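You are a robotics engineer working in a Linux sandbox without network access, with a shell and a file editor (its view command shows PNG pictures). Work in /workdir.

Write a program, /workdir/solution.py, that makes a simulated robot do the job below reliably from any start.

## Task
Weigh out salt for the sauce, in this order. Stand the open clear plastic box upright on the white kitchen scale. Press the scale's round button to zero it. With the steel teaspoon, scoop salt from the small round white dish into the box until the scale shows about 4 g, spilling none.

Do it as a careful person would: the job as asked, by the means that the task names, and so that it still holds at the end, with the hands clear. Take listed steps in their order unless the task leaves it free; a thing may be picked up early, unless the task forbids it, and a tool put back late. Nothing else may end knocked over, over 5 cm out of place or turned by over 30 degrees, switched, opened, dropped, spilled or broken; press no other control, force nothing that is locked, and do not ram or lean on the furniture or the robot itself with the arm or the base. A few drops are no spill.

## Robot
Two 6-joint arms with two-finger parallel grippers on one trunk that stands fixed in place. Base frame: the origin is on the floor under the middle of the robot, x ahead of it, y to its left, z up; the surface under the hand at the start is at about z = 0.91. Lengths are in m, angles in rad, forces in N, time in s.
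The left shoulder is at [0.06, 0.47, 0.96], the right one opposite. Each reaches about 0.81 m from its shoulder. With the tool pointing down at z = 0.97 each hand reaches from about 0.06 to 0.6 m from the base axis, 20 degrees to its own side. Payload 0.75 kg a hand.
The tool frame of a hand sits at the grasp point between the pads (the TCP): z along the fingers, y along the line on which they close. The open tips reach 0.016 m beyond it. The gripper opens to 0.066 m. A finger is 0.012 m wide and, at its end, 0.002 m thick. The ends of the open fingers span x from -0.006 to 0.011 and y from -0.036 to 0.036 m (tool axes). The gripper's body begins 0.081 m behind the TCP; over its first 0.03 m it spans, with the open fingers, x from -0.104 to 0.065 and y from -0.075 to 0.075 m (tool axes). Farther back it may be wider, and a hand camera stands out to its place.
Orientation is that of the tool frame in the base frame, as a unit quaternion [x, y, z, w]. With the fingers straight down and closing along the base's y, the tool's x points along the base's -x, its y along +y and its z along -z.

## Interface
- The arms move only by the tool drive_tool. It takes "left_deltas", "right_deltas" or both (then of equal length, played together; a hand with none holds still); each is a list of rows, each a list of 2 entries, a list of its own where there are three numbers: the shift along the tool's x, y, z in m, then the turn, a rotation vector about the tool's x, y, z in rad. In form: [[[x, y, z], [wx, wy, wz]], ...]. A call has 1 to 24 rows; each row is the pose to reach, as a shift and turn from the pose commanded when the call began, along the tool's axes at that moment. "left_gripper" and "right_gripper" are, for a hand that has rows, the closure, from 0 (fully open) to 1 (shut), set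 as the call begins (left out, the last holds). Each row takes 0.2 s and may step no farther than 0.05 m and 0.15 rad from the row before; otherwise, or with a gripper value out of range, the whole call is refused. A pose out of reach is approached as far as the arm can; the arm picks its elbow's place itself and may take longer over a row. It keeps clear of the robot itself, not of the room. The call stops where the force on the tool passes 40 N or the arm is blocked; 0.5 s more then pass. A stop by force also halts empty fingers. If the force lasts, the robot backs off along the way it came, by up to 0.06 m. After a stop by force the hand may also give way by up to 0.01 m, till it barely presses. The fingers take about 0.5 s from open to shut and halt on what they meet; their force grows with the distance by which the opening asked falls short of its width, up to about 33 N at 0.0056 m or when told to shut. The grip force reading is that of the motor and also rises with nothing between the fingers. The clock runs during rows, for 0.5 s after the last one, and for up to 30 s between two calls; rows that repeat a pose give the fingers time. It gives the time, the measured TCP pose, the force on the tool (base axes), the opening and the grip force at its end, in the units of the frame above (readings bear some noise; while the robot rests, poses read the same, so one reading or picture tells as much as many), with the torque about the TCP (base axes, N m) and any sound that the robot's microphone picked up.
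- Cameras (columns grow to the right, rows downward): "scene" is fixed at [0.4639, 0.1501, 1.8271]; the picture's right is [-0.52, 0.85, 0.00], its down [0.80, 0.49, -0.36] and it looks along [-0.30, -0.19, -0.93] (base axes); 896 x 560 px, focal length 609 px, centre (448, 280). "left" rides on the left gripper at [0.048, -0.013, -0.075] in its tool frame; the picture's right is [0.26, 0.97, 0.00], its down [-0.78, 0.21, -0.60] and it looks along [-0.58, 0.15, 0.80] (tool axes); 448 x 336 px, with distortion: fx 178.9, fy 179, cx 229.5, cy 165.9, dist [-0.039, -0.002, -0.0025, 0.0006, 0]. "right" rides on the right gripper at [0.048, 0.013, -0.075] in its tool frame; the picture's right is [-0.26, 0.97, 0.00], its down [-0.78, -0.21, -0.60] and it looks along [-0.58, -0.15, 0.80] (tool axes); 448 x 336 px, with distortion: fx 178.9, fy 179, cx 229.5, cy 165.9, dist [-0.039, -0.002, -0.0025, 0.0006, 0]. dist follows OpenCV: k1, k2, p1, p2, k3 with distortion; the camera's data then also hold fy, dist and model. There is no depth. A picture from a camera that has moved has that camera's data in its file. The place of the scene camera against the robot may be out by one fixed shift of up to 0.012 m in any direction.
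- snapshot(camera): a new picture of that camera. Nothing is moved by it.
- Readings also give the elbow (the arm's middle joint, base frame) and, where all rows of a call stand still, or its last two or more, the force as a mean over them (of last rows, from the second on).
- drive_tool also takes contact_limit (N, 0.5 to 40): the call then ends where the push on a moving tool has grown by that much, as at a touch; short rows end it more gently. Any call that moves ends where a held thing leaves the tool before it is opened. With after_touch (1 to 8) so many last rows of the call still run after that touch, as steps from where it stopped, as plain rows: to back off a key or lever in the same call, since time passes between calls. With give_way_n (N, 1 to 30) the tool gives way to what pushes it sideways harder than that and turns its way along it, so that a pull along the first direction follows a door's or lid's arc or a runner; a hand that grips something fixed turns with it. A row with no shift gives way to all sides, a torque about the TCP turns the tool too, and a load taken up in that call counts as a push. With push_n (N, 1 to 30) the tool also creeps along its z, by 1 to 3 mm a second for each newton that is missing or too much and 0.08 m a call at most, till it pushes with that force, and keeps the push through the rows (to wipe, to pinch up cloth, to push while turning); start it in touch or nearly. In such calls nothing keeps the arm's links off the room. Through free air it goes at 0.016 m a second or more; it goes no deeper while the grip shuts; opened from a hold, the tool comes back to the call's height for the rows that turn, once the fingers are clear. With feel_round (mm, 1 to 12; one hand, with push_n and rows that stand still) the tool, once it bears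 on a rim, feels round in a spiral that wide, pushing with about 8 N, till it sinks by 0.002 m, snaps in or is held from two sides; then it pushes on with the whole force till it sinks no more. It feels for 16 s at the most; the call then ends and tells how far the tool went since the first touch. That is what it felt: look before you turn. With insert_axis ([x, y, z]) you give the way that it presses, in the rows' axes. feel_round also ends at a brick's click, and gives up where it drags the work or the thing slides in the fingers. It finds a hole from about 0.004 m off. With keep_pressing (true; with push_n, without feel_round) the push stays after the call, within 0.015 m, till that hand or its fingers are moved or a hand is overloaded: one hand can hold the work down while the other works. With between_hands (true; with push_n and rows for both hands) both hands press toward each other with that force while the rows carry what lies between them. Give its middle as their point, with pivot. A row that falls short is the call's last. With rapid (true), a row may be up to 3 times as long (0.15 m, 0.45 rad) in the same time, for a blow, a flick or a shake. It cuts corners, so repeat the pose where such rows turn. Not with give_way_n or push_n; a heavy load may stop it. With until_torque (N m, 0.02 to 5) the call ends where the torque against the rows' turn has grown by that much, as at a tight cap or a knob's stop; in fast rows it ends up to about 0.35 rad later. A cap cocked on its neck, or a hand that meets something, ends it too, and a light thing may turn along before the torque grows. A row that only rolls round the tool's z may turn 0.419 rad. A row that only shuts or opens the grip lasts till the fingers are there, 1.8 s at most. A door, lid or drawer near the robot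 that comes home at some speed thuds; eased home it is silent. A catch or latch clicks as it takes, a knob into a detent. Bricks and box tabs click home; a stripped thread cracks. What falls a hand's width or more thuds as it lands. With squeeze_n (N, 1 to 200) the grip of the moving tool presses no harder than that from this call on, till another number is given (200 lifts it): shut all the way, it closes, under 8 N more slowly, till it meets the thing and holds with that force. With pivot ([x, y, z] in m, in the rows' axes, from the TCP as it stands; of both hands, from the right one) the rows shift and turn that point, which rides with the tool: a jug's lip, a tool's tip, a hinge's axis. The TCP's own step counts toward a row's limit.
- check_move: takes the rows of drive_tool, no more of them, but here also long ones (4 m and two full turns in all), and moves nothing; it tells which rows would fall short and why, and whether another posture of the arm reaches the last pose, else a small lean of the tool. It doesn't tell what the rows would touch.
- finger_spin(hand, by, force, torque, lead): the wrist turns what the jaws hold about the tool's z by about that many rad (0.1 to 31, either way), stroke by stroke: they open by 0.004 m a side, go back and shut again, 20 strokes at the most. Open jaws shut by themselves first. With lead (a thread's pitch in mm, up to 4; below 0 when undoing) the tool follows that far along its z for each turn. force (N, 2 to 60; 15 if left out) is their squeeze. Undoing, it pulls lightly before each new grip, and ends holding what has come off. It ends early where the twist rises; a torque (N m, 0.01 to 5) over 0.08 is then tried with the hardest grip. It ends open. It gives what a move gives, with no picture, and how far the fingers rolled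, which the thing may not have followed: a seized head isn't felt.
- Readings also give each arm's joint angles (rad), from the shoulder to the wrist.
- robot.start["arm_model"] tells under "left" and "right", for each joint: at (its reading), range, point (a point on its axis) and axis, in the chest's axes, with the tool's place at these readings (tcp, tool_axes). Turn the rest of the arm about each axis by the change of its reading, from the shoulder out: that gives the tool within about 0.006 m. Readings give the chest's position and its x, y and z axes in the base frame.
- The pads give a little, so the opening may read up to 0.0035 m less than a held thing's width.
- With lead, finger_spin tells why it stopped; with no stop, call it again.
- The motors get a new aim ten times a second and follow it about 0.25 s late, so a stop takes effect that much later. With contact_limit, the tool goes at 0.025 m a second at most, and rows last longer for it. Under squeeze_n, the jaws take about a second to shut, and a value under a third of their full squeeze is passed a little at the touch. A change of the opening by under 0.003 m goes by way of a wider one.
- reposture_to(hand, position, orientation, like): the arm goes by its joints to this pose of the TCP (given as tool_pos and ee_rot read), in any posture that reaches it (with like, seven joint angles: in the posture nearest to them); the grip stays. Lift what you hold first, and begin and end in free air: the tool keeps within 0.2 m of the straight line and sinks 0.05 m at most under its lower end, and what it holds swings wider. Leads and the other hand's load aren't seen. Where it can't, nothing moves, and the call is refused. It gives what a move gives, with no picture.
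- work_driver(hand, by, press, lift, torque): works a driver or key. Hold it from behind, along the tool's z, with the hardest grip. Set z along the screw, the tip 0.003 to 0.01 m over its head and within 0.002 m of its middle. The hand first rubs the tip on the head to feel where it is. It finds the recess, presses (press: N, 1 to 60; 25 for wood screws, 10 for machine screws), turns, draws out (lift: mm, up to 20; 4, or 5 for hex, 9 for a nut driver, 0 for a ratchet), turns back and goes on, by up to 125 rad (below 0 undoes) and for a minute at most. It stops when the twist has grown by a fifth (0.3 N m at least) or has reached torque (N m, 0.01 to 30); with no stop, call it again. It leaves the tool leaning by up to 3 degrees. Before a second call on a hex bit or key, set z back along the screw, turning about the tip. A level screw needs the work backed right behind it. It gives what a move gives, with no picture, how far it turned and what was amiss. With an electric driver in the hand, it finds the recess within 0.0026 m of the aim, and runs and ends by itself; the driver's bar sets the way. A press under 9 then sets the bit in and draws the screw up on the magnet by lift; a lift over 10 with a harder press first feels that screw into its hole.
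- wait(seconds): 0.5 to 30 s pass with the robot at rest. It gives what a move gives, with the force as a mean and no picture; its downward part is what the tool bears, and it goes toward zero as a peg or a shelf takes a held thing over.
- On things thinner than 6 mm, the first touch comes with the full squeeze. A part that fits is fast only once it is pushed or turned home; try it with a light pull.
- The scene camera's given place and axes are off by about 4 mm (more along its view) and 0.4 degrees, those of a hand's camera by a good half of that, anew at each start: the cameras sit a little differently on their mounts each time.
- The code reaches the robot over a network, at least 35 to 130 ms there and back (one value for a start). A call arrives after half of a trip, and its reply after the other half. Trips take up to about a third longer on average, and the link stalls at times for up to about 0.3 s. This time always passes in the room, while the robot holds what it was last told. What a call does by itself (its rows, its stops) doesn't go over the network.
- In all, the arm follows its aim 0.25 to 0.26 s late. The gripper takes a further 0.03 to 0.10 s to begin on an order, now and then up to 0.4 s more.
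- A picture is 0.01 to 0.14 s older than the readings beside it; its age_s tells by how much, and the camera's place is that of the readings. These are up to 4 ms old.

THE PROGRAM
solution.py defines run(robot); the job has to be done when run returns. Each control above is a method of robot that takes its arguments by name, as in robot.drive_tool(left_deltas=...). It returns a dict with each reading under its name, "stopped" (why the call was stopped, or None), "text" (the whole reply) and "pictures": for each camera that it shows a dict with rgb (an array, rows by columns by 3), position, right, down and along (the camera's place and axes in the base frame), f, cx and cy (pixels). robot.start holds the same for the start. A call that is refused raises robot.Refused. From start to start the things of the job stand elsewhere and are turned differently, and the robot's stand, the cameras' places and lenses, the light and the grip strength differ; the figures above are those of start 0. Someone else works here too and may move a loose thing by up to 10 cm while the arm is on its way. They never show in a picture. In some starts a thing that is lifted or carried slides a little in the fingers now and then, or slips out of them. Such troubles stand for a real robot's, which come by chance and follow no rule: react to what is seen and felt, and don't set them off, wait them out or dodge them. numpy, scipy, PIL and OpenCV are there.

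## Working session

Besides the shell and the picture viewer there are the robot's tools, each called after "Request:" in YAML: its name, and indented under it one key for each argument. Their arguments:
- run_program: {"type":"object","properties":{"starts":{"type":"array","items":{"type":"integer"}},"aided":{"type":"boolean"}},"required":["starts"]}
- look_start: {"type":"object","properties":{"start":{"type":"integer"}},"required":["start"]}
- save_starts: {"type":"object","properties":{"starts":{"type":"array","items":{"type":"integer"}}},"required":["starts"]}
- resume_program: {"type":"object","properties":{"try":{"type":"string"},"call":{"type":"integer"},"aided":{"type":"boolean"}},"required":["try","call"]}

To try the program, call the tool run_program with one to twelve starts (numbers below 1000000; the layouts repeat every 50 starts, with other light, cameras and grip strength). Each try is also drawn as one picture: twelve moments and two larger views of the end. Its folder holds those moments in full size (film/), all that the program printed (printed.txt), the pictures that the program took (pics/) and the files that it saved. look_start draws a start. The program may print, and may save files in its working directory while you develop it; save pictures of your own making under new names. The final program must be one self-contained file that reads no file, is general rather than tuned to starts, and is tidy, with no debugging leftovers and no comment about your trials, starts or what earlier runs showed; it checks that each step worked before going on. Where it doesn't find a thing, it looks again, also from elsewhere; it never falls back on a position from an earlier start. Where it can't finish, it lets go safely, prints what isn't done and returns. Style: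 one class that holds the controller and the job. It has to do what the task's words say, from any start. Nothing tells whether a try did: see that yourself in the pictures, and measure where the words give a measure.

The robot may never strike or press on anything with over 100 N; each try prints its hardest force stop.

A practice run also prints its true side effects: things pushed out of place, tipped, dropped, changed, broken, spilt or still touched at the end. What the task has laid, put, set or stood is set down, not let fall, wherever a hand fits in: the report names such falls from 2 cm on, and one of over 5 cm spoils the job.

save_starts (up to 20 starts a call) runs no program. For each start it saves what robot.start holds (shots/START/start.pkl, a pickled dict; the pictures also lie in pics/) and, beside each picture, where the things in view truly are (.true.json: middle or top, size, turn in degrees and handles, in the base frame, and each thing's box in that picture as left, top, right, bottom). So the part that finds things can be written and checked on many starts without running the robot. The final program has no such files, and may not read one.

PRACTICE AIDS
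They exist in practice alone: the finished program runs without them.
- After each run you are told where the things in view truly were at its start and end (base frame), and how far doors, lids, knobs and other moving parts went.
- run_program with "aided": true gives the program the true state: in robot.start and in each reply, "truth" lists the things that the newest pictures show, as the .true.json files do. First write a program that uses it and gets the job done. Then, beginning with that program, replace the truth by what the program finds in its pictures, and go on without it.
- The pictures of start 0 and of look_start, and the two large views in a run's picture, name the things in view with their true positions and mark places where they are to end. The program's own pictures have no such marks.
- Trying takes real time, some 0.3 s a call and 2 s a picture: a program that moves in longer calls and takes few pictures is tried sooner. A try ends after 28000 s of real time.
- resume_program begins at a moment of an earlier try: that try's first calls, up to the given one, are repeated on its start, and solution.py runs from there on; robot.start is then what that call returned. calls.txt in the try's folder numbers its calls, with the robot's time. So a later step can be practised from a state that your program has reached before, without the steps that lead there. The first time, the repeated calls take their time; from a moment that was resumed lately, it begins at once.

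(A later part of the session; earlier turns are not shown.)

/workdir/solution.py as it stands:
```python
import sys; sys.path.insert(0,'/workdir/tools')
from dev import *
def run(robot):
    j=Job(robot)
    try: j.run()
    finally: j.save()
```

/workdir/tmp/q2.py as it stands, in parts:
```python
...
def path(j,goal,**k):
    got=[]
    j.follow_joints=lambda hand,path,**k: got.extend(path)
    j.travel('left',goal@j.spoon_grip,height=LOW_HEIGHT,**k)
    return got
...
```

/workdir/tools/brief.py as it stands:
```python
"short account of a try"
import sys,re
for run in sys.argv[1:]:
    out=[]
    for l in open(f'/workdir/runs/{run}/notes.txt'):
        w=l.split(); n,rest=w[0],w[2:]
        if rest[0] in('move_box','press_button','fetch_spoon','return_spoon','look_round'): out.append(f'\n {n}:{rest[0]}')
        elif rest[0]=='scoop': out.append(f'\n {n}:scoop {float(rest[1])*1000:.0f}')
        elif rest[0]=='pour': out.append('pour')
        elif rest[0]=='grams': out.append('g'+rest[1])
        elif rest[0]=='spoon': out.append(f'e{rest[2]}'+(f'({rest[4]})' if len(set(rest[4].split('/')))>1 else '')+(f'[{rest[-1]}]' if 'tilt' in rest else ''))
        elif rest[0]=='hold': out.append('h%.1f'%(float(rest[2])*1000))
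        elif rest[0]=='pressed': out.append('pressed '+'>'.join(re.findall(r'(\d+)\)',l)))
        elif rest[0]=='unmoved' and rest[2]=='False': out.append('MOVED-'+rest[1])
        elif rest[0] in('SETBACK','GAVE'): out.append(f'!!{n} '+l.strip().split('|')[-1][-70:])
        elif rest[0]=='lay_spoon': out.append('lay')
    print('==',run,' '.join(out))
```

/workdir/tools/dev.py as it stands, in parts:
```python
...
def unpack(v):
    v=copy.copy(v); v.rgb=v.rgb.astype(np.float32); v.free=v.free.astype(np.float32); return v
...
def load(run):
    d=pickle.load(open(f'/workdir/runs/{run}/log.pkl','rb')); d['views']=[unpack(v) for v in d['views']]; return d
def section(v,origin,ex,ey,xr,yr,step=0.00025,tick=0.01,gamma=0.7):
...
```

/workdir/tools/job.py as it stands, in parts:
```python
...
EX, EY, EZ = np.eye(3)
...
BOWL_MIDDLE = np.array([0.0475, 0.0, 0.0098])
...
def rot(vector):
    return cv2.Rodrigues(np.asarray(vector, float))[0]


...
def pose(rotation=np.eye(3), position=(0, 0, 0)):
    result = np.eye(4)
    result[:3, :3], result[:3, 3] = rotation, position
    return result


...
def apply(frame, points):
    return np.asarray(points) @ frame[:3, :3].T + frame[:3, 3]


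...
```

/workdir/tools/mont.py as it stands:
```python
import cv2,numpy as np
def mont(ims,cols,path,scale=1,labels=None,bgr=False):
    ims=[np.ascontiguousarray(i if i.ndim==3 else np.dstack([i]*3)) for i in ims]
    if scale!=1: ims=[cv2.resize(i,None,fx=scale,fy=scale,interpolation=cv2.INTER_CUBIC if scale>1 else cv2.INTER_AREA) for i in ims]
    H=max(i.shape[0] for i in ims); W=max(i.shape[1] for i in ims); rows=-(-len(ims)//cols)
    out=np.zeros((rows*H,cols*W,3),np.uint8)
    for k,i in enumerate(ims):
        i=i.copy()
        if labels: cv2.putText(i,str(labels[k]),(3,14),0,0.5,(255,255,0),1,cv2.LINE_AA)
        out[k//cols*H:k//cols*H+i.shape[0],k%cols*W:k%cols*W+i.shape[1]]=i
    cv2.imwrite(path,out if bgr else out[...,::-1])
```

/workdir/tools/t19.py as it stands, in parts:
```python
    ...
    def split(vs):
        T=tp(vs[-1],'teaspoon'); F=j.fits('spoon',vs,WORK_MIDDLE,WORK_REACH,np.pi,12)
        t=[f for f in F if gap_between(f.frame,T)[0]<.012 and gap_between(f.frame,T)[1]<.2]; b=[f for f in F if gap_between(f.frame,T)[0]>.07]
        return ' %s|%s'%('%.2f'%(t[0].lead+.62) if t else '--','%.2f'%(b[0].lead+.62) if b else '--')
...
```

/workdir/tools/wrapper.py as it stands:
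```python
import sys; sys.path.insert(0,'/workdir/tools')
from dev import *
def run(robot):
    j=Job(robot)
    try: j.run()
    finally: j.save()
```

```bash
cd /workdir; awk 'length>110' tools/job.py; cp tools/wrapper.py solution.py; cp -r src tmp/src_031; rm -f runs/01[0-4]_*/log.pkl; df -h /workdir | tail -1
```

```text
/dev/vda        252G   28G   54G  34% /
```

Request:
run_program:
  starts: [1012,1013,1014,1015,1016,1017,1018,1019,1020,1021,1022,1023]

```text
start 1012: the program ran to its end; ended at 522 s after 283 calls; force stops 0; side effects: none; picture: runs/031_start1012/film.png
truly, at the start (base frame, m): food box middle [0.396, -0.24, 0.94], turned 81.0 degrees; kitchen scale pan top [0.418, -0.03, 0.928], turned -90.0 degrees; kitchen scale tare button middle [0.314, -0.085, 0.929], slid to -0.0 (shut 0.0, open 0.002); teaspoon middle [0.386, 0.245, 0.917], turned -32.0 degrees; salt dish middle [0.464, 0.126, 0.933], turned 80.0 degrees; kitchen scale middle [0.4, -0.03, 0.919], turned -90.0 degrees; top sink unit drawer middle [0.475, -0.08, 0.788], slid to 0.0 (shut 0.0, open 0.475); dish brush middle [0.648, -0.13, 0.93], turned -85.0 degrees
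truly, at the end (base frame, m): food box middle [0.417, -0.031, 0.958], turned 90.0 degrees; kitchen scale pan top [0.418, -0.03, 0.928], turned -90.0 degrees; kitchen scale tare button middle [0.314, -0.085, 0.929], slid to -0.0 (shut 0.0, open 0.002); teaspoon middle [0.388, 0.245, 0.917], turned -31.0 degrees; salt dish middle [0.464, 0.126, 0.933], turned 80.0 degrees
truly, parts that move: kitchen scale tare button slides from 0 (shut) to 2 (open) mm: -0 at the start, -0 to 2 on the way, -0 at the end; top sink unit drawer slides from 0 (shut) to 475 (open) mm: 0 at the start, 0 to 0 on the way, 0 at the end; tap lever turns from 0 (shut) to 40 (open) degrees: 0 at the start, 0 to 0 on the way, 0 at the end; tap spout turns from 0 (shut) to 60 (open) degrees: 0 at the start, 0 to 0 on the way, 0 at the end
The scale shows 4 g.

start 1013: the program ran to its end; ended at 473 s after 254 calls; force stops 0; side effects: none; picture: runs/031_start1013/film.png
truly, at the start (base frame, m): food box middle [0.329, -0.303, 0.94], turned 133.0 degrees; kitchen scale pan top [0.418, -0.08, 0.928], turned -90.0 degrees; kitchen scale tare button middle [0.314, -0.135, 0.929], slid to -0.0 (shut 0.0, open 0.002); teaspoon middle [0.281, 0.103, 0.917], turned -115.0 degrees; salt dish middle [0.472, 0.09, 0.933], turned 11.0 degrees; kitchen scale middle [0.4, -0.08, 0.919], turned -90.0 degrees; dish brush middle [0.648, -0.18, 0.93], turned -85.0 degrees; top sink unit drawer middle [0.475, -0.13, 0.788], slid to 0.0 (shut 0.0, open 0.475)
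truly, at the end (base frame, m): food box middle [0.418, -0.081, 0.958], turned 90.0 degrees; kitchen scale pan top [0.418, -0.08, 0.928], turned -90.0 degrees; kitchen scale tare button middle [0.314, -0.135, 0.929], slid to -0.0 (shut 0.0, open 0.002); teaspoon middle [0.282, 0.102, 0.917], turned -114.0 degrees; salt dish middle [0.472, 0.09, 0.933], turned 11.0 degrees
truly, parts that move: kitchen scale tare button slides from 0 (shut) to 2 (open) mm: -0 at the start, -0 to 1.6 on the way, -0 at the end; top sink unit drawer slides from 0 (shut) to 475 (open) mm: 0 at the start, 0 to 0 on the way, 0 at the end; tap spout turns from 0 (shut) to 60 (open) degrees: 0 at the start, 0 to 0 on the way, 0 at the end; tap lever turns from 0 (shut) to 40 (open) degrees: 0 at the start, 0 to 0 on the way, 0 at the end; second sink unit drawer slides from 0 (shut) to 475 (open) mm: 0 at the start, 0 to 0 on the way, 0 at the end
Trying again: the box was moved
The scale shows 4 g.

start 1014: the program ran to its end; ended at 489 s after 259 calls; force stops 0; side effects: none; picture: runs/031_start1014/film.png
truly, at the start (base frame, m): food box middle [0.488, -0.283, 0.94], turned 131.0 degrees; kitchen scale pan top [0.418, -0.03, 0.928], turned -90.0 degrees; kitchen scale tare button middle [0.314, -0.085, 0.929], slid to -0.0 (shut 0.0, open 0.002); teaspoon middle [0.432, 0.258, 0.917], turned 13.0 degrees; salt dish middle [0.307, 0.138, 0.933], turned 84.0 degrees; kitchen scale middle [0.4, -0.03, 0.919], turned -90.0 degrees; top sink unit drawer middle [0.475, -0.08, 0.788], slid to 0.0 (shut 0.0, open 0.475)
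truly, at the end (base frame, m): food box middle [0.419, -0.032, 0.958], turned 90.0 degrees; kitchen scale pan top [0.418, -0.03, 0.928], turned -90.0 degrees; kitchen scale tare button middle [0.314, -0.085, 0.929], slid to -0.0 (shut 0.0, open 0.002); teaspoon middle [0.426, 0.255, 0.917], turned 13.0 degrees; salt dish middle [0.307, 0.138, 0.933], turned 84.0 degrees
truly, parts that move: kitchen scale tare button slides from 0 (shut) to 2 (open) mm: -0 at the start, -0 to 0.9 on the way, -0 at the end; top sink unit drawer slides from 0 (shut) to 475 (open) mm: 0 at the start, 0 to 0 on the way, 0 at the end; tap lever turns from 0 (shut) to 40 (open) degrees: 0 at the start, 0 to 0 on the way, 0 at the end; tap spout turns from 0 (shut) to 60 (open) degrees: 0 at the start, 0 to 0 on the way, 0 at the end
Trying again: the box was moved
The scale shows 4 g.

start 1015: the program ran to its end; ended at 531 s after 301 calls; force stops 0; side effects: none; picture: runs/031_start1015/film.png
truly, at the start (base frame, m): food box middle [0.4, -0.29, 0.94], turned -130.0 degrees; kitchen scale pan top [0.418, -0.08, 0.928], turned -90.0 degrees; kitchen scale tare button middle [0.314, -0.135, 0.929], slid to -0.0 (shut 0.0, open 0.002); teaspoon middle [0.28, 0.215, 0.917], turned -97.0 degrees; salt dish middle [0.467, 0.075, 0.933], turned -110.0 degrees; kitchen scale middle [0.4, -0.08, 0.919], turned -90.0 degrees; top sink unit drawer middle [0.475, -0.13, 0.788], slid to 0.0 (shut 0.0, open 0.475); dish brush middle [0.648, -0.18, 0.93], turned -85.0 degrees
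truly, at the end (base frame, m): food box middle [0.418, -0.08, 0.958], turned -90.0 degrees; kitchen scale pan top [0.418, -0.08, 0.928], turned -90.0 degrees; kitchen scale tare button middle [0.314, -0.135, 0.929], slid to -0.0 (shut 0.0, open 0.002); teaspoon middle [0.279, 0.216, 0.917], turned -97.0 degrees; salt dish middle [0.467, 0.075, 0.933], turned -110.0 degrees; tap spout middle [0.7, 0.525, 1.182], turned to 0.0 degrees (shut 0.0, open 60.0)
truly, parts that move: kitchen scale tare button slides from 0 (shut) to 2 (open) mm: -0 at the start, -0 to 1.4 on the way, -0 at the end; top sink unit drawer slides from 0 (shut) to 475 (open) mm: 0 at the start, 0 to 0 on the way, 0 at the end; tap spout turns from 0 (shut) to 60 (open) degrees: 0 at the start, 0 to 0 on the way, 0 at the end; tap lever turns from 0 (shut) to 40 (open) degrees: 0 at the start, 0 to 0 on the way, 0 at the end; second sink unit drawer slides from 0 (shut) to 475 (open) mm: 0 at the start, 0 to 0 on the way, 0 at the end
The scale shows 4 g.

start 1016: the program ran to its end; ended at 743 s after 426 calls; force stops 0; side effects: none; picture: runs/031_start1016/film.png
truly, at the start (base frame, m): food box middle [0.437, -0.243, 0.94], turned 158.0 degrees; kitchen scale pan top [0.418, 0.02, 0.928], turned -90.0 degrees; kitchen scale tare button middle [0.314, -0.035, 0.929], slid to -0.0 (shut 0.0, open 0.002); teaspoon middle [0.442, 0.299, 0.917], turned -180.0 degrees; salt dish middle [0.479, 0.213, 0.933], turned -68.0 degrees; kitchen scale middle [0.4, 0.02, 0.919], turned -90.0 degrees; dish brush middle [0.648, -0.08, 0.93], turned -85.0 degrees; top sink unit drawer middle [0.475, -0.03, 0.788], slid to 0.0 (shut 0.0, open 0.475)
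truly, at the end (base frame, m): food box middle [0.416, 0.021, 0.958], turned 91.0 degrees; kitchen scale pan top [0.418, 0.02, 0.928], turned -90.0 degrees; kitchen scale tare button middle [0.314, -0.035, 0.929], slid to -0.0 (shut 0.0, open 0.002); teaspoon middle [0.442, 0.298, 0.917], turned 180.0 degrees; salt dish middle [0.479, 0.213, 0.933], turned -68.0 degrees
truly, parts that move: kitchen scale tare button slides from 0 (shut) to 2 (open) mm: -0 at the start, -0 to 0.3 on the way, -0 at the end; top sink unit drawer slides from 0 (shut) to 475 (open) mm: 0 at the start, 0 to 0 on the way, 0 at the end; tap lever turns from 0 (shut) to 40 (open) degrees: 0 at the start, 0 to 0 on the way, 0 at the end; tap spout turns from 0 (shut) to 60 (open) degrees: 0 at the start, 0 to 0 on the way, 0 at the end
The scale shows 4 g.

start 1017: the program ran to its end; ended at 584 s after 301 calls; force stops 0; side effects: none; picture: runs/031_start1017/film.png
truly, at the start (base frame, m): food box middle [0.499, -0.328, 0.94], turned 106.0 degrees; kitchen scale pan top [0.468, -0.08, 0.928], turned -90.0 degrees; kitchen scale tare button middle [0.364, -0.135, 0.929], slid to -0.0 (shut 0.0, open 0.002); teaspoon middle [0.384, 0.118, 0.917], turned 32.0 degrees; salt dish middle [0.568, 0.079, 0.933], turned 64.0 degrees; kitchen scale middle [0.45, -0.08, 0.919], turned -90.0 degrees
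truly, at the end (base frame, m): food box middle [0.468, -0.08, 0.958], turned 89.0 degrees; kitchen scale pan top [0.468, -0.08, 0.928], turned -90.0 degrees; kitchen scale tare button middle [0.364, -0.135, 0.929], slid to -0.0 (shut 0.0, open 0.002); teaspoon middle [0.381, 0.114, 0.917], turned 32.0 degrees; salt dish middle [0.568, 0.079, 0.933], turned 64.0 degrees
truly, parts that move: kitchen scale tare button slides from 0 (shut) to 2 (open) mm: -0 at the start, -0 to 1.2 on the way, -0 at the end; top sink unit drawer slides from 0 (shut) to 475 (open) mm: 0 at the start, 0 to 0 on the way, 0 at the end; tap spout turns from 0 (shut) to 60 (open) degrees: 0 at the start, 0 to 0 on the way, 0 at the end; tap lever turns from 0 (shut) to 40 (open) degrees: 0 at the start, 0 to 0 on the way, 0 at the end
Trying again: the spoon has shifted in the fingers
The scale shows 4 g.

start 1018: the program ran to its end; ended at 521 s after 270 calls; force stops 0; side effects: none; picture: runs/031_start1018/film.png
truly, at the start (base frame, m): food box middle [0.58, -0.207, 0.94], turned -173.0 degrees; kitchen scale pan top [0.518, -0.03, 0.928], turned -90.0 degrees; kitchen scale tare button middle [0.414, -0.085, 0.929], slid to -0.0 (shut 0.0, open 0.002); teaspoon middle [0.399, 0.243, 0.917], turned 165.0 degrees; salt dish middle [0.568, 0.133, 0.933], turned 139.0 degrees; kitchen scale middle [0.5, -0.03, 0.919], turned -90.0 degrees
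truly, at the end (base frame, m): food box middle [0.518, -0.03, 0.958], turned -89.0 degrees; kitchen scale pan top [0.518, -0.03, 0.928], turned -90.0 degrees; kitchen scale tare button middle [0.414, -0.085, 0.929], slid to -0.0 (shut 0.0, open 0.002); teaspoon middle [0.4, 0.243, 0.917], turned 165.0 degrees; salt dish middle [0.568, 0.133, 0.933], turned 139.0 degrees
truly, parts that move: kitchen scale tare button slides from 0 (shut) to 2 (open) mm: -0 at the start, -0 to 1.4 on the way, -0 at the end; top sink unit drawer slides from 0 (shut) to 475 (open) mm: 0 at the start, 0 to 0 on the way, 0 at the end; tap lever turns from 0 (shut) to 40 (open) degrees: 0 at the start, 0 to 0 on the way, 0 at the end; tap spout turns from 0 (shut) to 60 (open) degrees: 0 at the start, 0 to 0 on the way, 0 at the end
The scale shows 4 g.

start 1019: the program ran to its end; ended at 491 s after 258 calls; force stops 0; side effects: none; picture: runs/031_start1019/film.png
truly, at the start (base frame, m): food box middle [0.367, -0.247, 0.94], turned 119.0 degrees; kitchen scale pan top [0.418, -0.03, 0.928], turned -90.0 degrees; kitchen scale tare button middle [0.314, -0.085, 0.929], slid to -0.0 (shut 0.0, open 0.002); teaspoon middle [0.298, 0.228, 0.917], turned 5.0 degrees; salt dish middle [0.47, 0.126, 0.933], turned -178.0 degrees; kitchen scale middle [0.4, -0.03, 0.919], turned -90.0 degrees; top sink unit drawer middle [0.475, -0.08, 0.788], slid to 0.0 (shut 0.0, open 0.475); dish brush middle [0.648, -0.13, 0.93], turned -85.0 degrees
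truly, at the end (base frame, m): food box middle [0.416, -0.03, 0.958], turned 90.0 degrees; kitchen scale pan top [0.418, -0.03, 0.928], turned -90.0 degrees; kitchen scale tare button middle [0.314, -0.085, 0.929], slid to -0.0 (shut 0.0, open 0.002); teaspoon middle [0.299, 0.226, 0.917], turned 5.0 degrees; salt dish middle [0.47, 0.126, 0.933], turned -178.0 degrees
truly, parts that move: kitchen scale tare button slides from 0 (shut) to 2 (open) mm: -0 at the start, -0 to 1.9 on the way, -0 at the end; top sink unit drawer slides from 0 (shut) to 475 (open) mm: 0 at the start, 0 to 0 on the way, 0 at the end; tap lever turns from 0 (shut) to 40 (open) degrees: 0 at the start, 0 to 0 on the way, 0 at the end; tap spout turns from 0 (shut) to 60 (open) degrees: 0 at the start, 0 to 0 on the way, 0 at the end
The scale shows 4 g.

start 1020: the program ran to its end; ended at 423 s after 221 calls; force stops 0; side effects: none; picture: runs/031_start1020/film.png
truly, at the start (base frame, m): food box middle [0.462, -0.143, 0.94], turned -169.0 degrees; kitchen scale pan top [0.418, 0.02, 0.928], turned -90.0 degrees; kitchen scale tare button middle [0.314, -0.035, 0.929], slid to -0.0 (shut 0.0, open 0.002); teaspoon middle [0.324, 0.287, 0.917], turned -31.0 degrees; salt dish middle [0.494, 0.197, 0.933], turned -116.0 degrees; kitchen scale middle [0.4, 0.02, 0.919], turned -90.0 degrees; top sink unit drawer middle [0.475, -0.03, 0.788], slid to 0.0 (shut 0.0, open 0.475); dish brush middle [0.648, -0.08, 0.93], turned -85.0 degrees
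truly, at the end (base frame, m): food box middle [0.416, 0.02, 0.958], turned -89.0 degrees; kitchen scale pan top [0.418, 0.02, 0.928], turned -90.0 degrees; kitchen scale tare button middle [0.314, -0.035, 0.929], slid to -0.0 (shut 0.0, open 0.002); teaspoon middle [0.319, 0.29, 0.917], turned -31.0 degrees; salt dish middle [0.494, 0.197, 0.933], turned -116.0 degrees
truly, parts that move: kitchen scale tare button slides from 0 (shut) to 2 (open) mm: -0 at the start, -0 to 2 on the way, -0 at the end; top sink unit drawer slides from 0 (shut) to 475 (open) mm: 0 at the start, 0 to 0 on the way, 0 at the end; tap lever turns from 0 (shut) to 40 (open) degrees: 0 at the start, 0 to 0 on the way, 0 at the end; second sink unit drawer slides from 0 (shut) to 475 (open) mm: 0 at the start, 0 to 0 on the way, 0 at the end
Trying again: the spoon isn't between the fingers
The scale shows 4 g.

start 1021: the program ran to its end; ended at 519 s after 281 calls; force stops 0; side effects: none; picture: runs/031_start1021/film.png
truly, at the start (base frame, m): food box middle [0.565, -0.209, 0.94], turned -106.0 degrees; kitchen scale pan top [0.468, 0.02, 0.928], turned -90.0 degrees; kitchen scale tare button middle [0.364, -0.035, 0.929], slid to -0.0 (shut 0.0, open 0.002); teaspoon middle [0.52, 0.235, 0.917], turned -120.0 degrees; salt dish middle [0.358, 0.18, 0.933], turned 72.0 degrees; kitchen scale middle [0.45, 0.02, 0.919], turned -90.0 degrees
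truly, at the end (base frame, m): food box middle [0.464, 0.02, 0.958], turned -89.0 degrees; kitchen scale pan top [0.468, 0.02, 0.928], turned -90.0 degrees; kitchen scale tare button middle [0.364, -0.035, 0.929], slid to -0.0 (shut 0.0, open 0.002); teaspoon middle [0.524, 0.241, 0.917], turned -119.0 degrees; salt dish middle [0.358, 0.18, 0.933], turned 72.0 degrees
truly, parts that move: kitchen scale tare button slides from 0 (shut) to 2 (open) mm: -0 at the start, -0 to 2 on the way, -0 at the end; top sink unit drawer slides from 0 (shut) to 475 (open) mm: 0 at the start, 0 to 0 on the way, 0 at the end; tap lever turns from 0 (shut) to 40 (open) degrees: 0 at the start, 0 to 0 on the way, 0 at the end; second sink unit drawer slides from 0 (shut) to 475 (open) mm: 0 at the start, 0 to 0 on the way, 0 at the end
The scale shows 4 g.

start 1022: the program ran to its end; ended at 511 s after 282 calls; force stops 0; side effects: none; picture: runs/031_start1022/film.png
truly, at the start (base frame, m): food box middle [0.442, -0.194, 0.94], turned 138.0 degrees; kitchen scale pan top [0.418, 0.02, 0.928], turned -90.0 degrees; kitchen scale tare button middle [0.314, -0.035, 0.929], slid to -0.0 (shut 0.0, open 0.002); teaspoon middle [0.348, 0.335, 0.917], turned -7.0 degrees; salt dish middle [0.329, 0.187, 0.933], turned -98.0 degrees; kitchen scale middle [0.4, 0.02, 0.919], turned -90.0 degrees; top sink unit drawer middle [0.475, -0.03, 0.788], slid to 0.0 (shut 0.0, open 0.475); lid middle [0.7, 0.2, 0.919], turned -90.0 degrees
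truly, at the end (base frame, m): food box middle [0.419, 0.02, 0.958], turned 91.0 degrees; kitchen scale pan top [0.418, 0.02, 0.928], turned -90.0 degrees; kitchen scale tare button middle [0.314, -0.035, 0.929], slid to -0.0 (shut 0.0, open 0.002); teaspoon middle [0.347, 0.333, 0.917], turned -8.0 degrees; salt dish middle [0.329, 0.187, 0.933], turned -98.0 degrees
truly, parts that move: kitchen scale tare button slides from 0 (shut) to 2 (open) mm: -0 at the start, -0 to 1.6 on the way, -0 at the end; top sink unit drawer slides from 0 (shut) to 475 (open) mm: 0 at the start, 0 to 0 on the way, 0 at the end; second sink unit drawer slides from 0 (shut) to 475 (open) mm: 0 at the start, 0 to 0 on the way, 0 at the end
The scale shows 4 g.

start 1023: the program ran to its end; ended at 636 s after 364 calls; force stops 0; side effects: none; picture: runs/031_start1023/film.png
truly, at the start (base frame, m): food box middle [0.468, -0.281, 0.94], turned 5.0 degrees; kitchen scale pan top [0.418, -0.03, 0.928], turned -90.0 degrees; kitchen scale tare button middle [0.314, -0.085, 0.929], slid to -0.0 (shut 0.0, open 0.002); teaspoon middle [0.443, 0.235, 0.917], turned -20.0 degrees; salt dish middle [0.323, 0.12, 0.933], turned 176.0 degrees; kitchen scale middle [0.4, -0.03, 0.919], turned -90.0 degrees; dish brush middle [0.648, -0.13, 0.93], turned -85.0 degrees
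truly, at the end (base frame, m): food box middle [0.416, -0.028, 0.958], turned 90.0 degrees; kitchen scale pan top [0.418, -0.03, 0.928], turned -90.0 degrees; kitchen scale tare button middle [0.314, -0.085, 0.929], slid to -0.0 (shut 0.0, open 0.002); teaspoon middle [0.443, 0.234, 0.917], turned -21.0 degrees; salt dish middle [0.323, 0.12, 0.933], turned 176.0 degrees
truly, parts that move: kitchen scale tare button slides from 0 (shut) to 2 (open) mm: -0 at the start, -0 to 1.2 on the way, -0 at the end; tap lever turns from 0 (shut) to 40 (open) degrees: 0 at the start, 0 to 0 on the way, 0 at the end; tap spout turns from 0 (shut) to 60 (open) degrees: 0 at the start, 0 to 0 on the way, 0 at the end
The scale shows 4 g.
```

```bash
cd /workdir; python3 tools/brief.py 031_start1016 031_start1017 031_start1020 031_start1023 031_start1015 2>&1 | cut -c1-330; python3 - <<'E'
import sys,glob; sys.path.insert(0,'/workdir/tools')
from dev import *
for run in ('031_start1016','031_start1014','031_start1012'):
    L=pickle.load(open(f'runs/{run}/log.pkl','rb'))['log']
    marks=[int(l.split()[0]) for l in open(f'runs/{run}/notes.txt') if 'press_button view' in l]
    for n,name,k,r in L:
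        if marks[0]+5<n<marks[0]+16 and name!='snapshot': print(run,n,name,r['t'],r.get('right_tool_pos'),r.get('right_ft_force'),{a:b for a,b in r.items() if 'sound' in a or 'heard' in a})
E
```

```text
== 031_start1016 
 33:move_box h2.6 h2.6 h2.6 g80 
 74:press_button g0 g0 g0 
 99:fetch_spoon pressed  h6.4 h6.4 lay h6.4 
 129:fetch_spoon pressed  h6.6 h6.6 g0 g0 
 154:scoop 15 e0.8 e1.7 e-0.4 e-0.4 pour g0 e0.5 g0 g0 g0 g0 g0 g0 g0 g2 g2 g2 g2 g2 
 198:scoop 13 e-0.1 e0.2 e-2.2 e-1.6 pour g2 e3.2 g2 g2 g2 g2 g2 g2 g2 g3 g3 g3 g3 g3 
 242:scoop 12 e-1.0 e-0.1 e-1.0 e-0.7 pour g3 e-1.0 g3 g3 g3 g3 g3 g3 g3 g3 g3 g3 g3 g3 
 286:scoop 13 e-1.0 e-0.1 e-1.3 e-1.6 pour g3 e-0.7 g3 g3 g3 g3 g3 g3 g3 g3 g3 g3 g3 g3 
 331:scoop 14 e-1.6 e-1.3 e-3.7 e-4.0 pour g3 e-4.0 g3 g3 g3 g3 g3 g3 g3 g4 g4 g4 
 378:return_spoon lay h6.6 pressed  h5.8 h5.8 lay h5.8 
 412:return_spoon g4 g4
== 031_start1017 
 33:move_box h2.9 h2.7 h2.7 g80 
 73:press_button g0 g0 g0 
 94:fetch_spoon pressed  h6.8 h6.8 g0 g0 
 120:scoop 15 e0.8 e5.0 e5.3 e6.2 pour g0 e8.0 g0 g0 g0 g0 g0 g0 g2 g2 g2 g3 g3 g3 
 168:scoop 12 e14.9 e11.9 e10.1 e10.7 pour g3 e19.1 !!185  RuntimeError: the spoon has shifted in the fingers g3 g3 
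 200:fetch_spoon lay h6.7 pressed  h6.7 h6.7 g3 g3 
 233:scoop 12 e0.8 e0.8 e-3.7(6.6/6.7) e-4.9(6.6/6.7) pour g3 e-4.3(6.6/6.7) g3 g3 g3 g3 g3 g4 g4 g4 
 277:return_spoon lay h6.5 g4 g4
== 031_start1020 
 33:move_box h2.8 h2.3 h2.3 g80 
 70:press_button g0 g0 g0 
 95:fetch_spoon pressed  h6.7 h0.0 !!121  RuntimeError: the spoon isn't between the fingers 
 123:fetch_spoon pressed  h6.7 h6.6 g0 g0 
 150:scoop 15 e0.8(6.6/6.7) e1.1(6.6/6.7) e-5.2(6.6/6.7) e-5.2(6.6/6.7) pour g0 e-5.8(6.6/6.7) g0 g0 g0 g3 g3 g3 g3 g4 g4 g4 
 199:return_spoon lay h6.4 g4 g4
== 031_start1023 
 34:move_box h2.7 h2.4 h2.4 g80 
 70:press_button g0 g0 g0 
 92:fetch_spoon pressed  h6.6 h6.6 lay h6.6 
 115:fetch_spoon pressed  h6.8 h6.8 g0 g0 
 142:scoop 15 e0.9 e0.9 e0.9 e0.3 pour g0 e1.2 g0 g0 g0 g0 g0 g0 g2 g2 g2 g2 g2 g2 
 189:scoop 13 e-2.1(6.5/6.8) e-1.2(6.5/6.8) e-2.4(6.5/6.8) e-1.8(6.5/6.8) pour g2 e-0.9(6.5/6.8) g2 g2 g2 g2 g2 g2 g2 g2 g3 g3 g3 g3 
 234:scoop 12 e-2.1(6.5/6.8) e-1.2(6.5/6.8) e-2.4(6.5/6.8) e-2.1(6.5/6.8) pour g3 e-1.8(6.5/6.8) g3 g3 g3 g3 g3 g3 g3 g3 g3 g3 g3 g3 
 280:scoop 13 e-5.7(6.0/6.8) e-4.2(6.0/6.8) e-6.0(6.0/6.8) e-6.3(6.0/6.8) pour g3 e-5.4(6.0/6.8) g4 g4 g4 
 311:return_spoon lay h5.6 pressed  h6.4 h6.4 lay h6.4 
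 350:return_spoon g4 g4
== 031_start1015 
 33:move_box h3.1 h2.5 h2.5 g80 
 74:press_button g0 g0 g0 
 94:fetch_spoon pressed  h6.9 h6.9 lay h6.9 
 119:fetch_spoon pressed  h6.8 h6.8 g0 g0 
 148:scoop 15 e0.8 e0.8 e-3.4 e-3.4 pour g0 e-3.1 g0 g0 g0 g0 g0 g0 g0 g0 g2 g2 g2 g2 
 195:scoop 13 e-3.4 e-3.7 e-4.0 e-4.0 pour g2 e-4.0 g2 g2 g2 g2 g2 g3 g3 g3 g3 g3 g3 g3 
 242:scoop 12 e-4.0 e-3.4 e-4.0 e-4.0 pour g3 e-4.0 g3 g3 g3 g3 g4 g4 g4 
 281:return_spoon lay h6.8 g4 g4
031_start1016 81 drive_tool 189.4 [0.3171, -0.0363, 0.9533] [-2.6, -2.9, -3.1] {}
031_start1016 82 drive_tool 190.6 [0.3164, -0.0372, 0.9531] [-2.0, -2.2, -4.1] {}
031_start1016 83 drive_tool 191.8 [0.3171, -0.0358, 0.9577] [2.1, 4.6, 1.8] {}
031_start1016 84 drive_tool 193.1 [0.3171, -0.0361, 0.9557] [-2.5, -3.5, -3.2] {}
031_start1016 85 drive_tool 194.7 [0.3172, -0.0369, 0.9493] [-6.5, -11.8, -4.7] {'heard': 'click'}
031_start1016 86 drive_tool 196.5 [0.3173, -0.0376, 0.9886] [1.3, 3.0, -0.4] {}
031_start1016 87 wait 198.1 [0.3173, -0.0375, 0.9888] [1.4, 2.8, 1.1] {}
031_start1016 88 drive_tool 201.5 [0.3007, -0.0698, 1.0007] [0.8, 3.5, -0.5] {}
031_start1014 102 drive_tool 227.1 [0.3206, -0.0878, 0.9514] [2.9, 3.7, 0.9] {}
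031_start1014 103 drive_tool 228.2 [0.3209, -0.0876, 0.9516] [3.6, 5.6, 0.9] {}
031_start1014 104 drive_tool 229.4 [0.3209, -0.0876, 0.9517] [-0.5, -1.2, -2.0] {}
031_start1014 105 drive_tool 230.8 [0.3207, -0.0882, 0.9457] [-1.8, -4.6, -2.3] {'heard': 'click'}
031_start1014 106 drive_tool 232.5 [0.3218, -0.0873, 0.9836] [5.3, 8.1, 1.4] {}
031_start1014 107 wait 234.1 [0.3217, -0.0874, 0.9836] [5.5, 8.1, 1.9] {}
031_start1014 108 drive_tool 237.0 [0.3046, -0.1204, 1.0009] [-1.7, -0.1, -0.9] {}
031_start1012 78 drive_tool 187.8 [0.3287, -0.0808, 0.9502] [5.8, 10.5, 2.4] {}
031_start1012 79 drive_tool 189.0 [0.3287, -0.0808, 0.9502] [2.4, 4.4, -0.7] {}
031_start1012 80 drive_tool 190.2 [0.3287, -0.0809, 0.9521] [6.2, 9.7, 2.9] {}
031_start1012 81 drive_tool 191.5 [0.3282, -0.0812, 0.9454] [1.6, 3.7, 0.7] {}
031_start1012 82 drive_tool 192.7 [0.3278, -0.0813, 0.9434] [-0.9, -4.7, -3.5] {'heard': 'click'}
031_start1012 83 drive_tool 194.5 [0.328, -0.0825, 0.9822] [0.4, 1.3, -0.4] {}
031_start1012 84 wait 196.1 [0.3281, -0.0824, 0.9824] [-0.5, 1.3, 0.5] {}
031_start1012 85 drive_tool 199.1 [0.3129, -0.1091, 1.0085] [-1.3, -3.1, -3.0] {}
```

```bash
cd /workdir; cat tmp/ends.py; python3 tmp/ends.py 031
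```

```text
import sys; sys.path.insert(0,'/workdir/tools')
import cv2,glob,json,numpy as np
from job import *
run=sys.argv[1]; ims=[]
for d in sorted(glob.glob(f'runs/{run}_start*')):
    P=sorted(glob.glob(d+'/pics/*_scene.png'),key=lambda p:int(p.split('/')[-1].split('_')[0]))
    im=cv2.imread(P[-1]); 
    g=im.mean(2); m=(cv2.GaussianBlur(g,(0,0),3)>0.8*np.percentile(g,99.0)).astype(np.uint8)
    c=json.load(open(P[-1][:-3]+'json')); c['rgb']=im; v=make_view(c)
    pts=grid(pose(position=[0.45,0.06,0.93]),0.22,0.27,0.0009)
    o=cv2.remap(im,project(v,pts).astype(np.float32),None,cv2.INTER_CUBIC)[::-1,::-1].copy()
    o=(255*(o/255)**0.8).astype(np.uint8)
    cv2.putText(o,d.split('start')[1],(5,24),0,0.8,(0,255,255),2); ims.append(o)
while len(ims)%3: ims.append(ims[0]*0)
for k in range(0,len(ims),6):
    part=ims[k:k+6]; cv2.imwrite(f'tmp/ends{k//6}.png',np.vstack([np.hstack(part[i:i+3]) for i in range(0,len(part),3)]))
```

View /workdir/tmp/ends0.png

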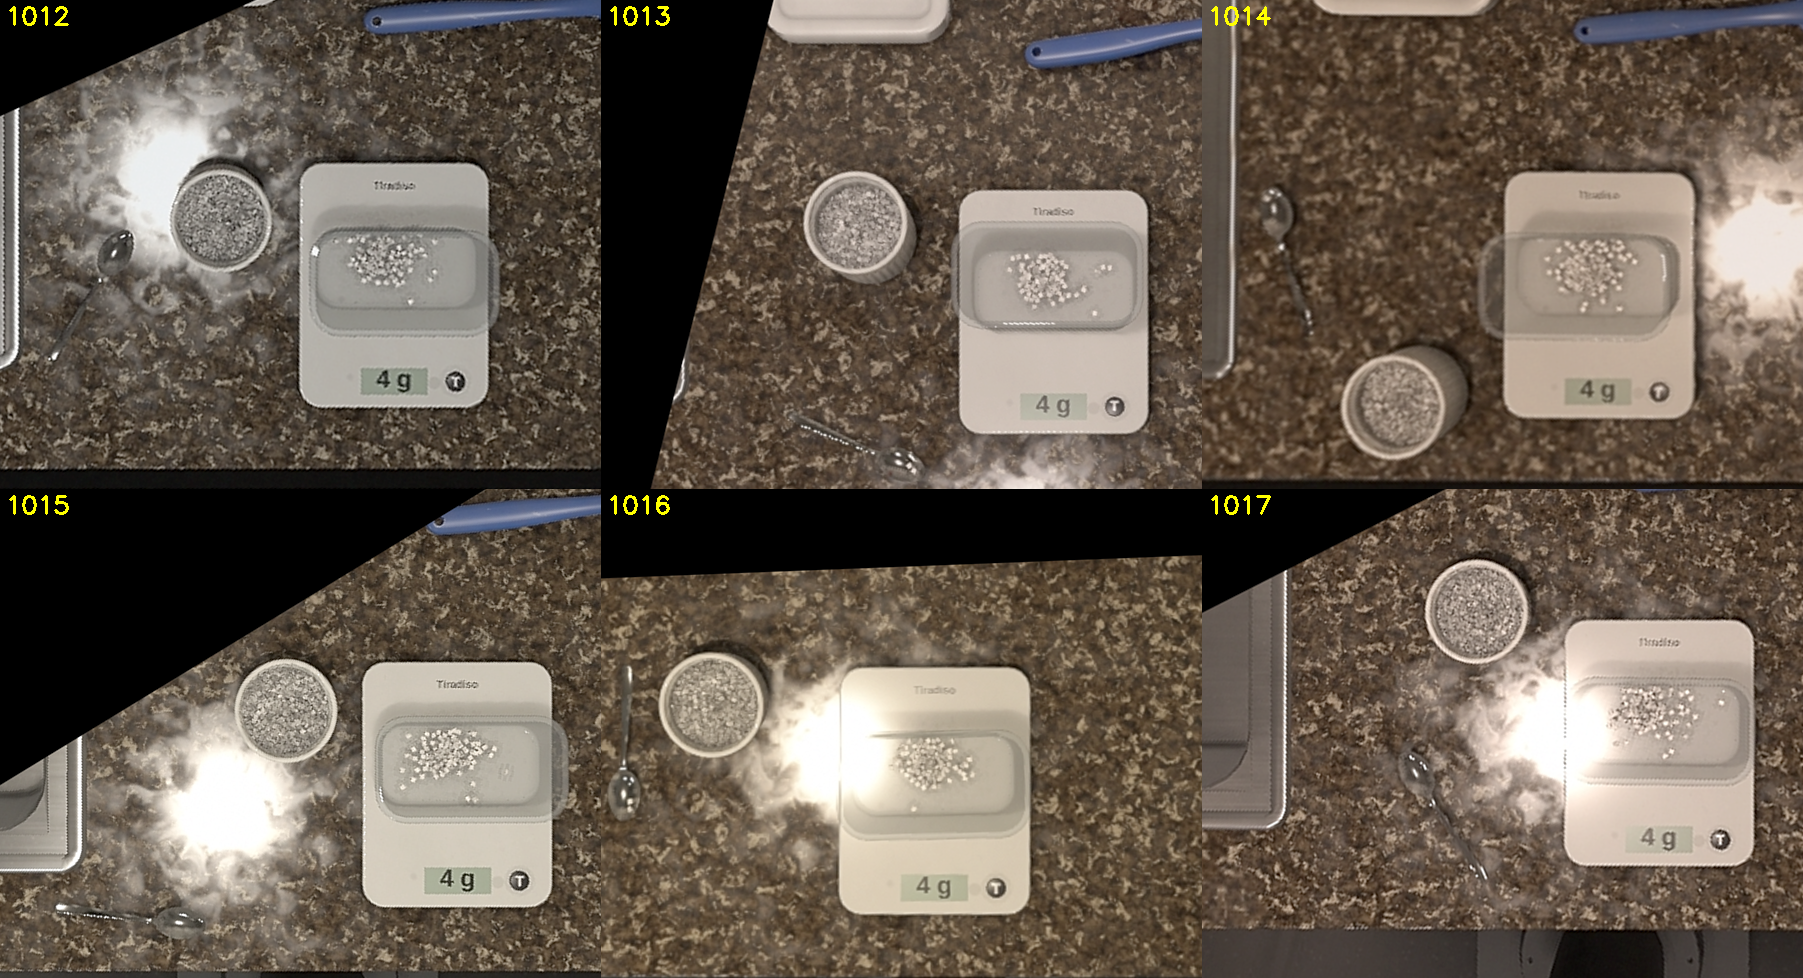

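View /workdir/tmp/ends1.png

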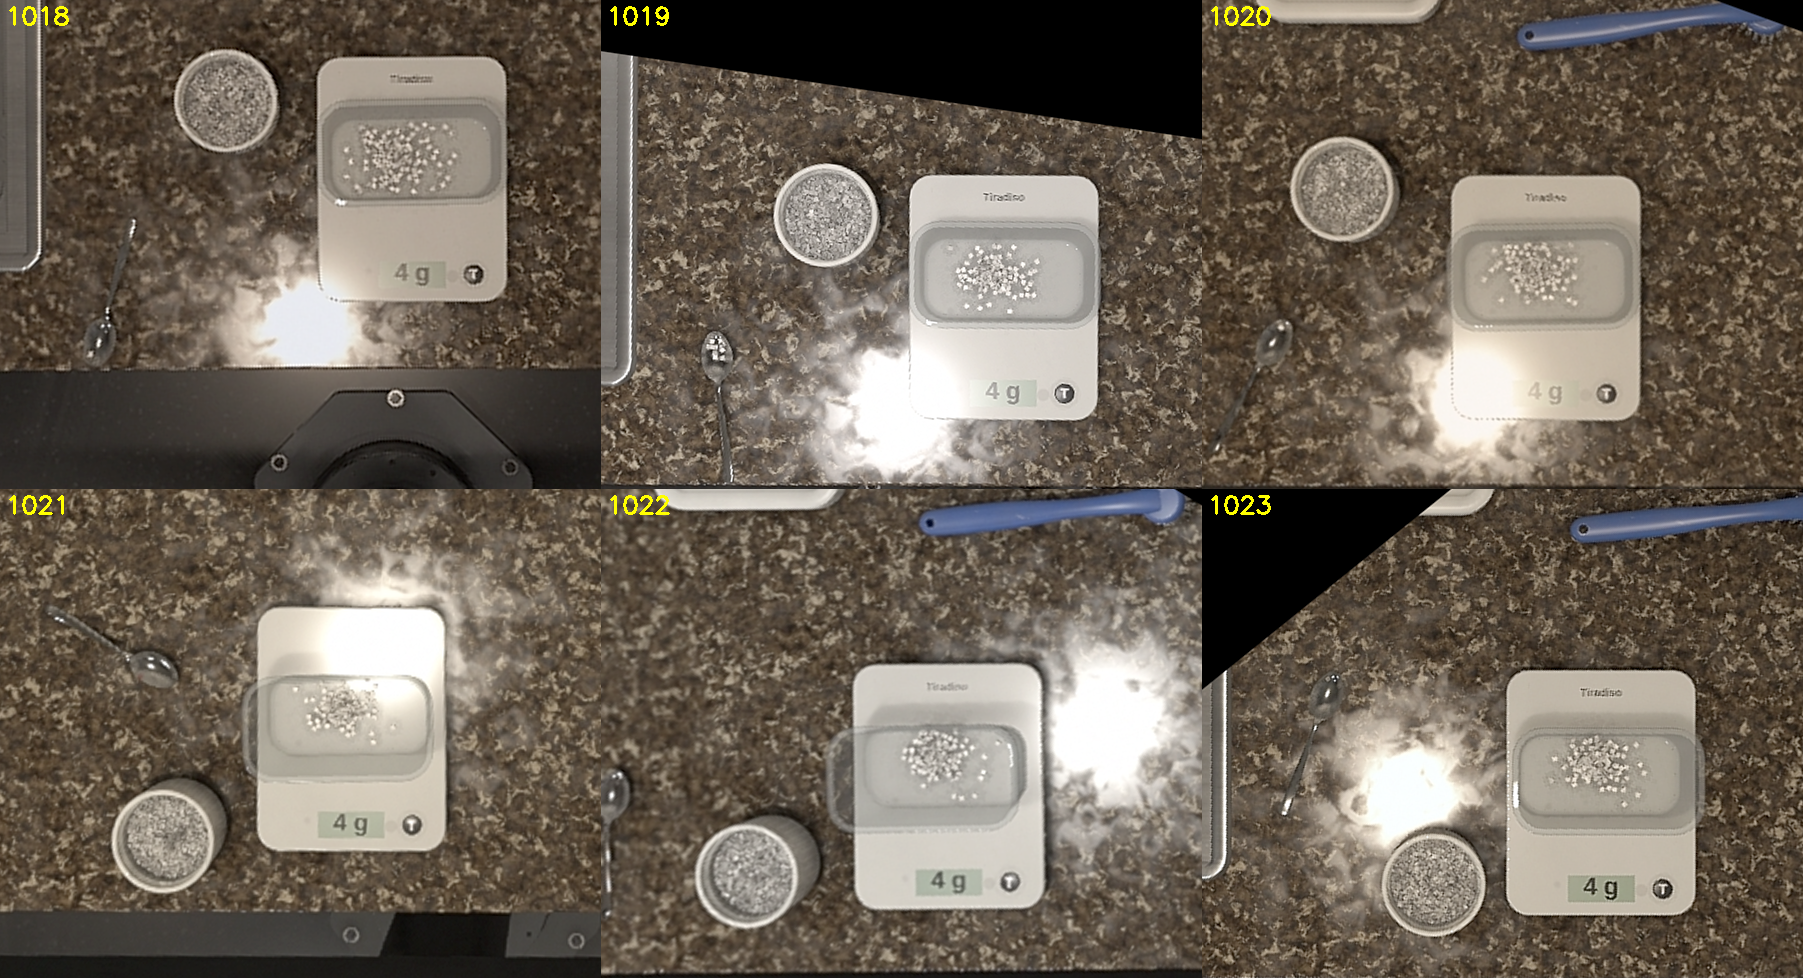

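```bash
cd /workdir; python3 tools/brief.py 031_start1019 | cut -c1-300; tail -32 runs/031_start1019/notes.txt | cut -c1-110; cat tools/show.py
```

```text
== 031_start1019 
 34:move_box h2.9 h2.6 h2.6 g80 
 69:press_button g0 g0 g0 
 93:fetch_spoon pressed  h6.5 h6.5 lay h6.4 
 123:fetch_spoon pressed  h6.4 h6.4 g0 g0 
 151:scoop 15 e0.9(6.5/6.4) e1.5(6.5/6.4) e-3.3(6.5/6.4) e-3.6(6.5/6.4) pour g0 e-1.5(6.6/6.4) g0 g0 g0 g3 g3 g3 g3 g3 g3 g3 g3 g3 
 198:scoop 12 e-0.9(6.7/6.4) e-0.3(6.7/6.4) e-5.4(6.6/6.4) e-6.0(6.6/6.4) pour g3 e-5.1(6.6/6.4) g3 g3 g4 g4 g4 
 233:return_spoon lay h6.6 g4 g4
 227   421s     fit dish 0.002 score 0.88 seen 1.00 [0.4726 0.1238 0.91  ] 7 None
 227   421s     fit dish 0.1 score 0.88 seen 1.00 [0.4726 0.1238 0.91  ] 7 None
 227   421s   unmoved dish True view 91
 231   435s     fit box 0.002 score 0.92 seen 0.57 [ 0.419  -0.0338  0.928 ] -91 None
 231   435s     fit box 0.1 score 0.92 seen 0.58 [ 0.419  -0.0338  0.928 ] -91 None
 231   435s   unmoved box True view 92
 232   435s     fit scale 0.012 score 0.80 seen 0.78 [ 0.4022 -0.0335  0.91  ] -1 None
 232   435s   grams 4
 233   435s     fit scale 0.012 score 0.80 seen 0.78 [ 0.4023 -0.0335  0.91  ] -1 None
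 233   435s   grams 4
 233   435s return_spoon view 94
 233   435s put_salt_back view 94
 235   443s lay_spoon view 94
 236   443s     fit box 0.002 score 0.88 seen 0.65 [ 0.4192 -0.0326  0.928 ] -91 None
 236   443s     fit box 0.1 score 0.88 seen 0.65 [ 0.4192 -0.0326  0.928 ] -91 None
 236   443s   unmoved box True view 95
 238   453s   hold gap 0.0066 f 26 F [1.6, -4.6, -3.1]
 238   453s set_down left view 95
 244   463s find spoon view 95
 249   472s     fit spoon 0.016 score 0.92 seen 1.00 [0.3026 0.223  0.91  ] 5 None
 249   472s clear_hands view 98
 251   477s     fit box 0.002 score 0.89 seen 0.65 [ 0.4189 -0.0326  0.928 ] -90 None
 251   477s     fit box 0.1 score 0.89 seen 0.65 [ 0.4189 -0.0326  0.928 ] -90 None
 251   477s   unmoved box True view 99
 254   484s     fit scale 0.012 score 0.80 seen 0.78 [ 0.4024 -0.0335  0.91  ] -1 None
 254   484s   grams 4
 255   484s     fit scale 0.012 score 0.80 seen 0.78 [ 0.4024 -0.0335  0.91  ] -1 None
 255   484s   grams 4
 255   484s clear_hands view 101
 258   491s     fit box 0.002 score 0.91 seen 0.65 [ 0.419  -0.0328  0.928 ] -90 None
 258   491s     fit box 0.1 score 0.91 seen 0.65 [ 0.419  -0.0328  0.928 ] -90 None
 258   491s   unmoved box True view 102
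import sys; sys.path.insert(0,'/workdir/tools')
from dev import *
from mont import *
d=load(sys.argv[1]); V=d['views']
sel=eval(sys.argv[2]) if len(sys.argv)>2 else range(len(V))
cols=int(sys.argv[3]) if len(sys.argv)>3 else 4
sc=float(sys.argv[4]) if len(sys.argv)>4 else 1
def g(v):
    im=(255*(v.rgb/255)**0.7).astype(np.uint8)
    return cv2.resize(im,(448,280),interpolation=cv2.INTER_AREA) if v.camera=='scene' else im
sel=[i for i in sel if i<len(V)]
mont([g(V[i]) for i in sel],cols,'/workdir/tmp/a.png',sc,labels=[f'{i} {V[i].camera} {V[i].tag}' for i in sel]); print(len(V))
```

```bash
cd /workdir; cat > tmp/bowls.py <<'E'
import sys,glob; sys.path.insert(0,'/workdir/tools')
from dev import *
from mont import *
ims=[];labs=[]
for pat in sys.argv[1:]:
  for run in sorted(glob.glob('runs/'+pat+'*')):
    if not os.path.exists(run+'/log.pkl'): continue
    V=pickle.load(open(run+'/log.pkl','rb'))['views']
    L=[l for l in open(run+'/notes.txt') if 'fit spoon 0.016' in l][-1]
    xyz=[float(a) for a in L.split('[')[1].split(']')[0].split()]; yaw=np.radians(float(L.split(']')[1].split()[0]))
    P=pose(rot(EZ*yaw),xyz); v=unpack([v for v in V if v.tag=='find spoon' and v.camera=='left'][-2])
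    ims.append(section(v,apply(P,BOWL_MIDDLE-EZ*.004),P[:3,0],P[:3,1],(-.035,.035),(-.022,.022),step=.00035,tick=0)); labs.append(run.split('start')[1])
mont(ims,6,'/workdir/tmp/a.png',1,labels=labs)
E
python3 tmp/bowls.py 028 030 031
```

```text
(no output)
```

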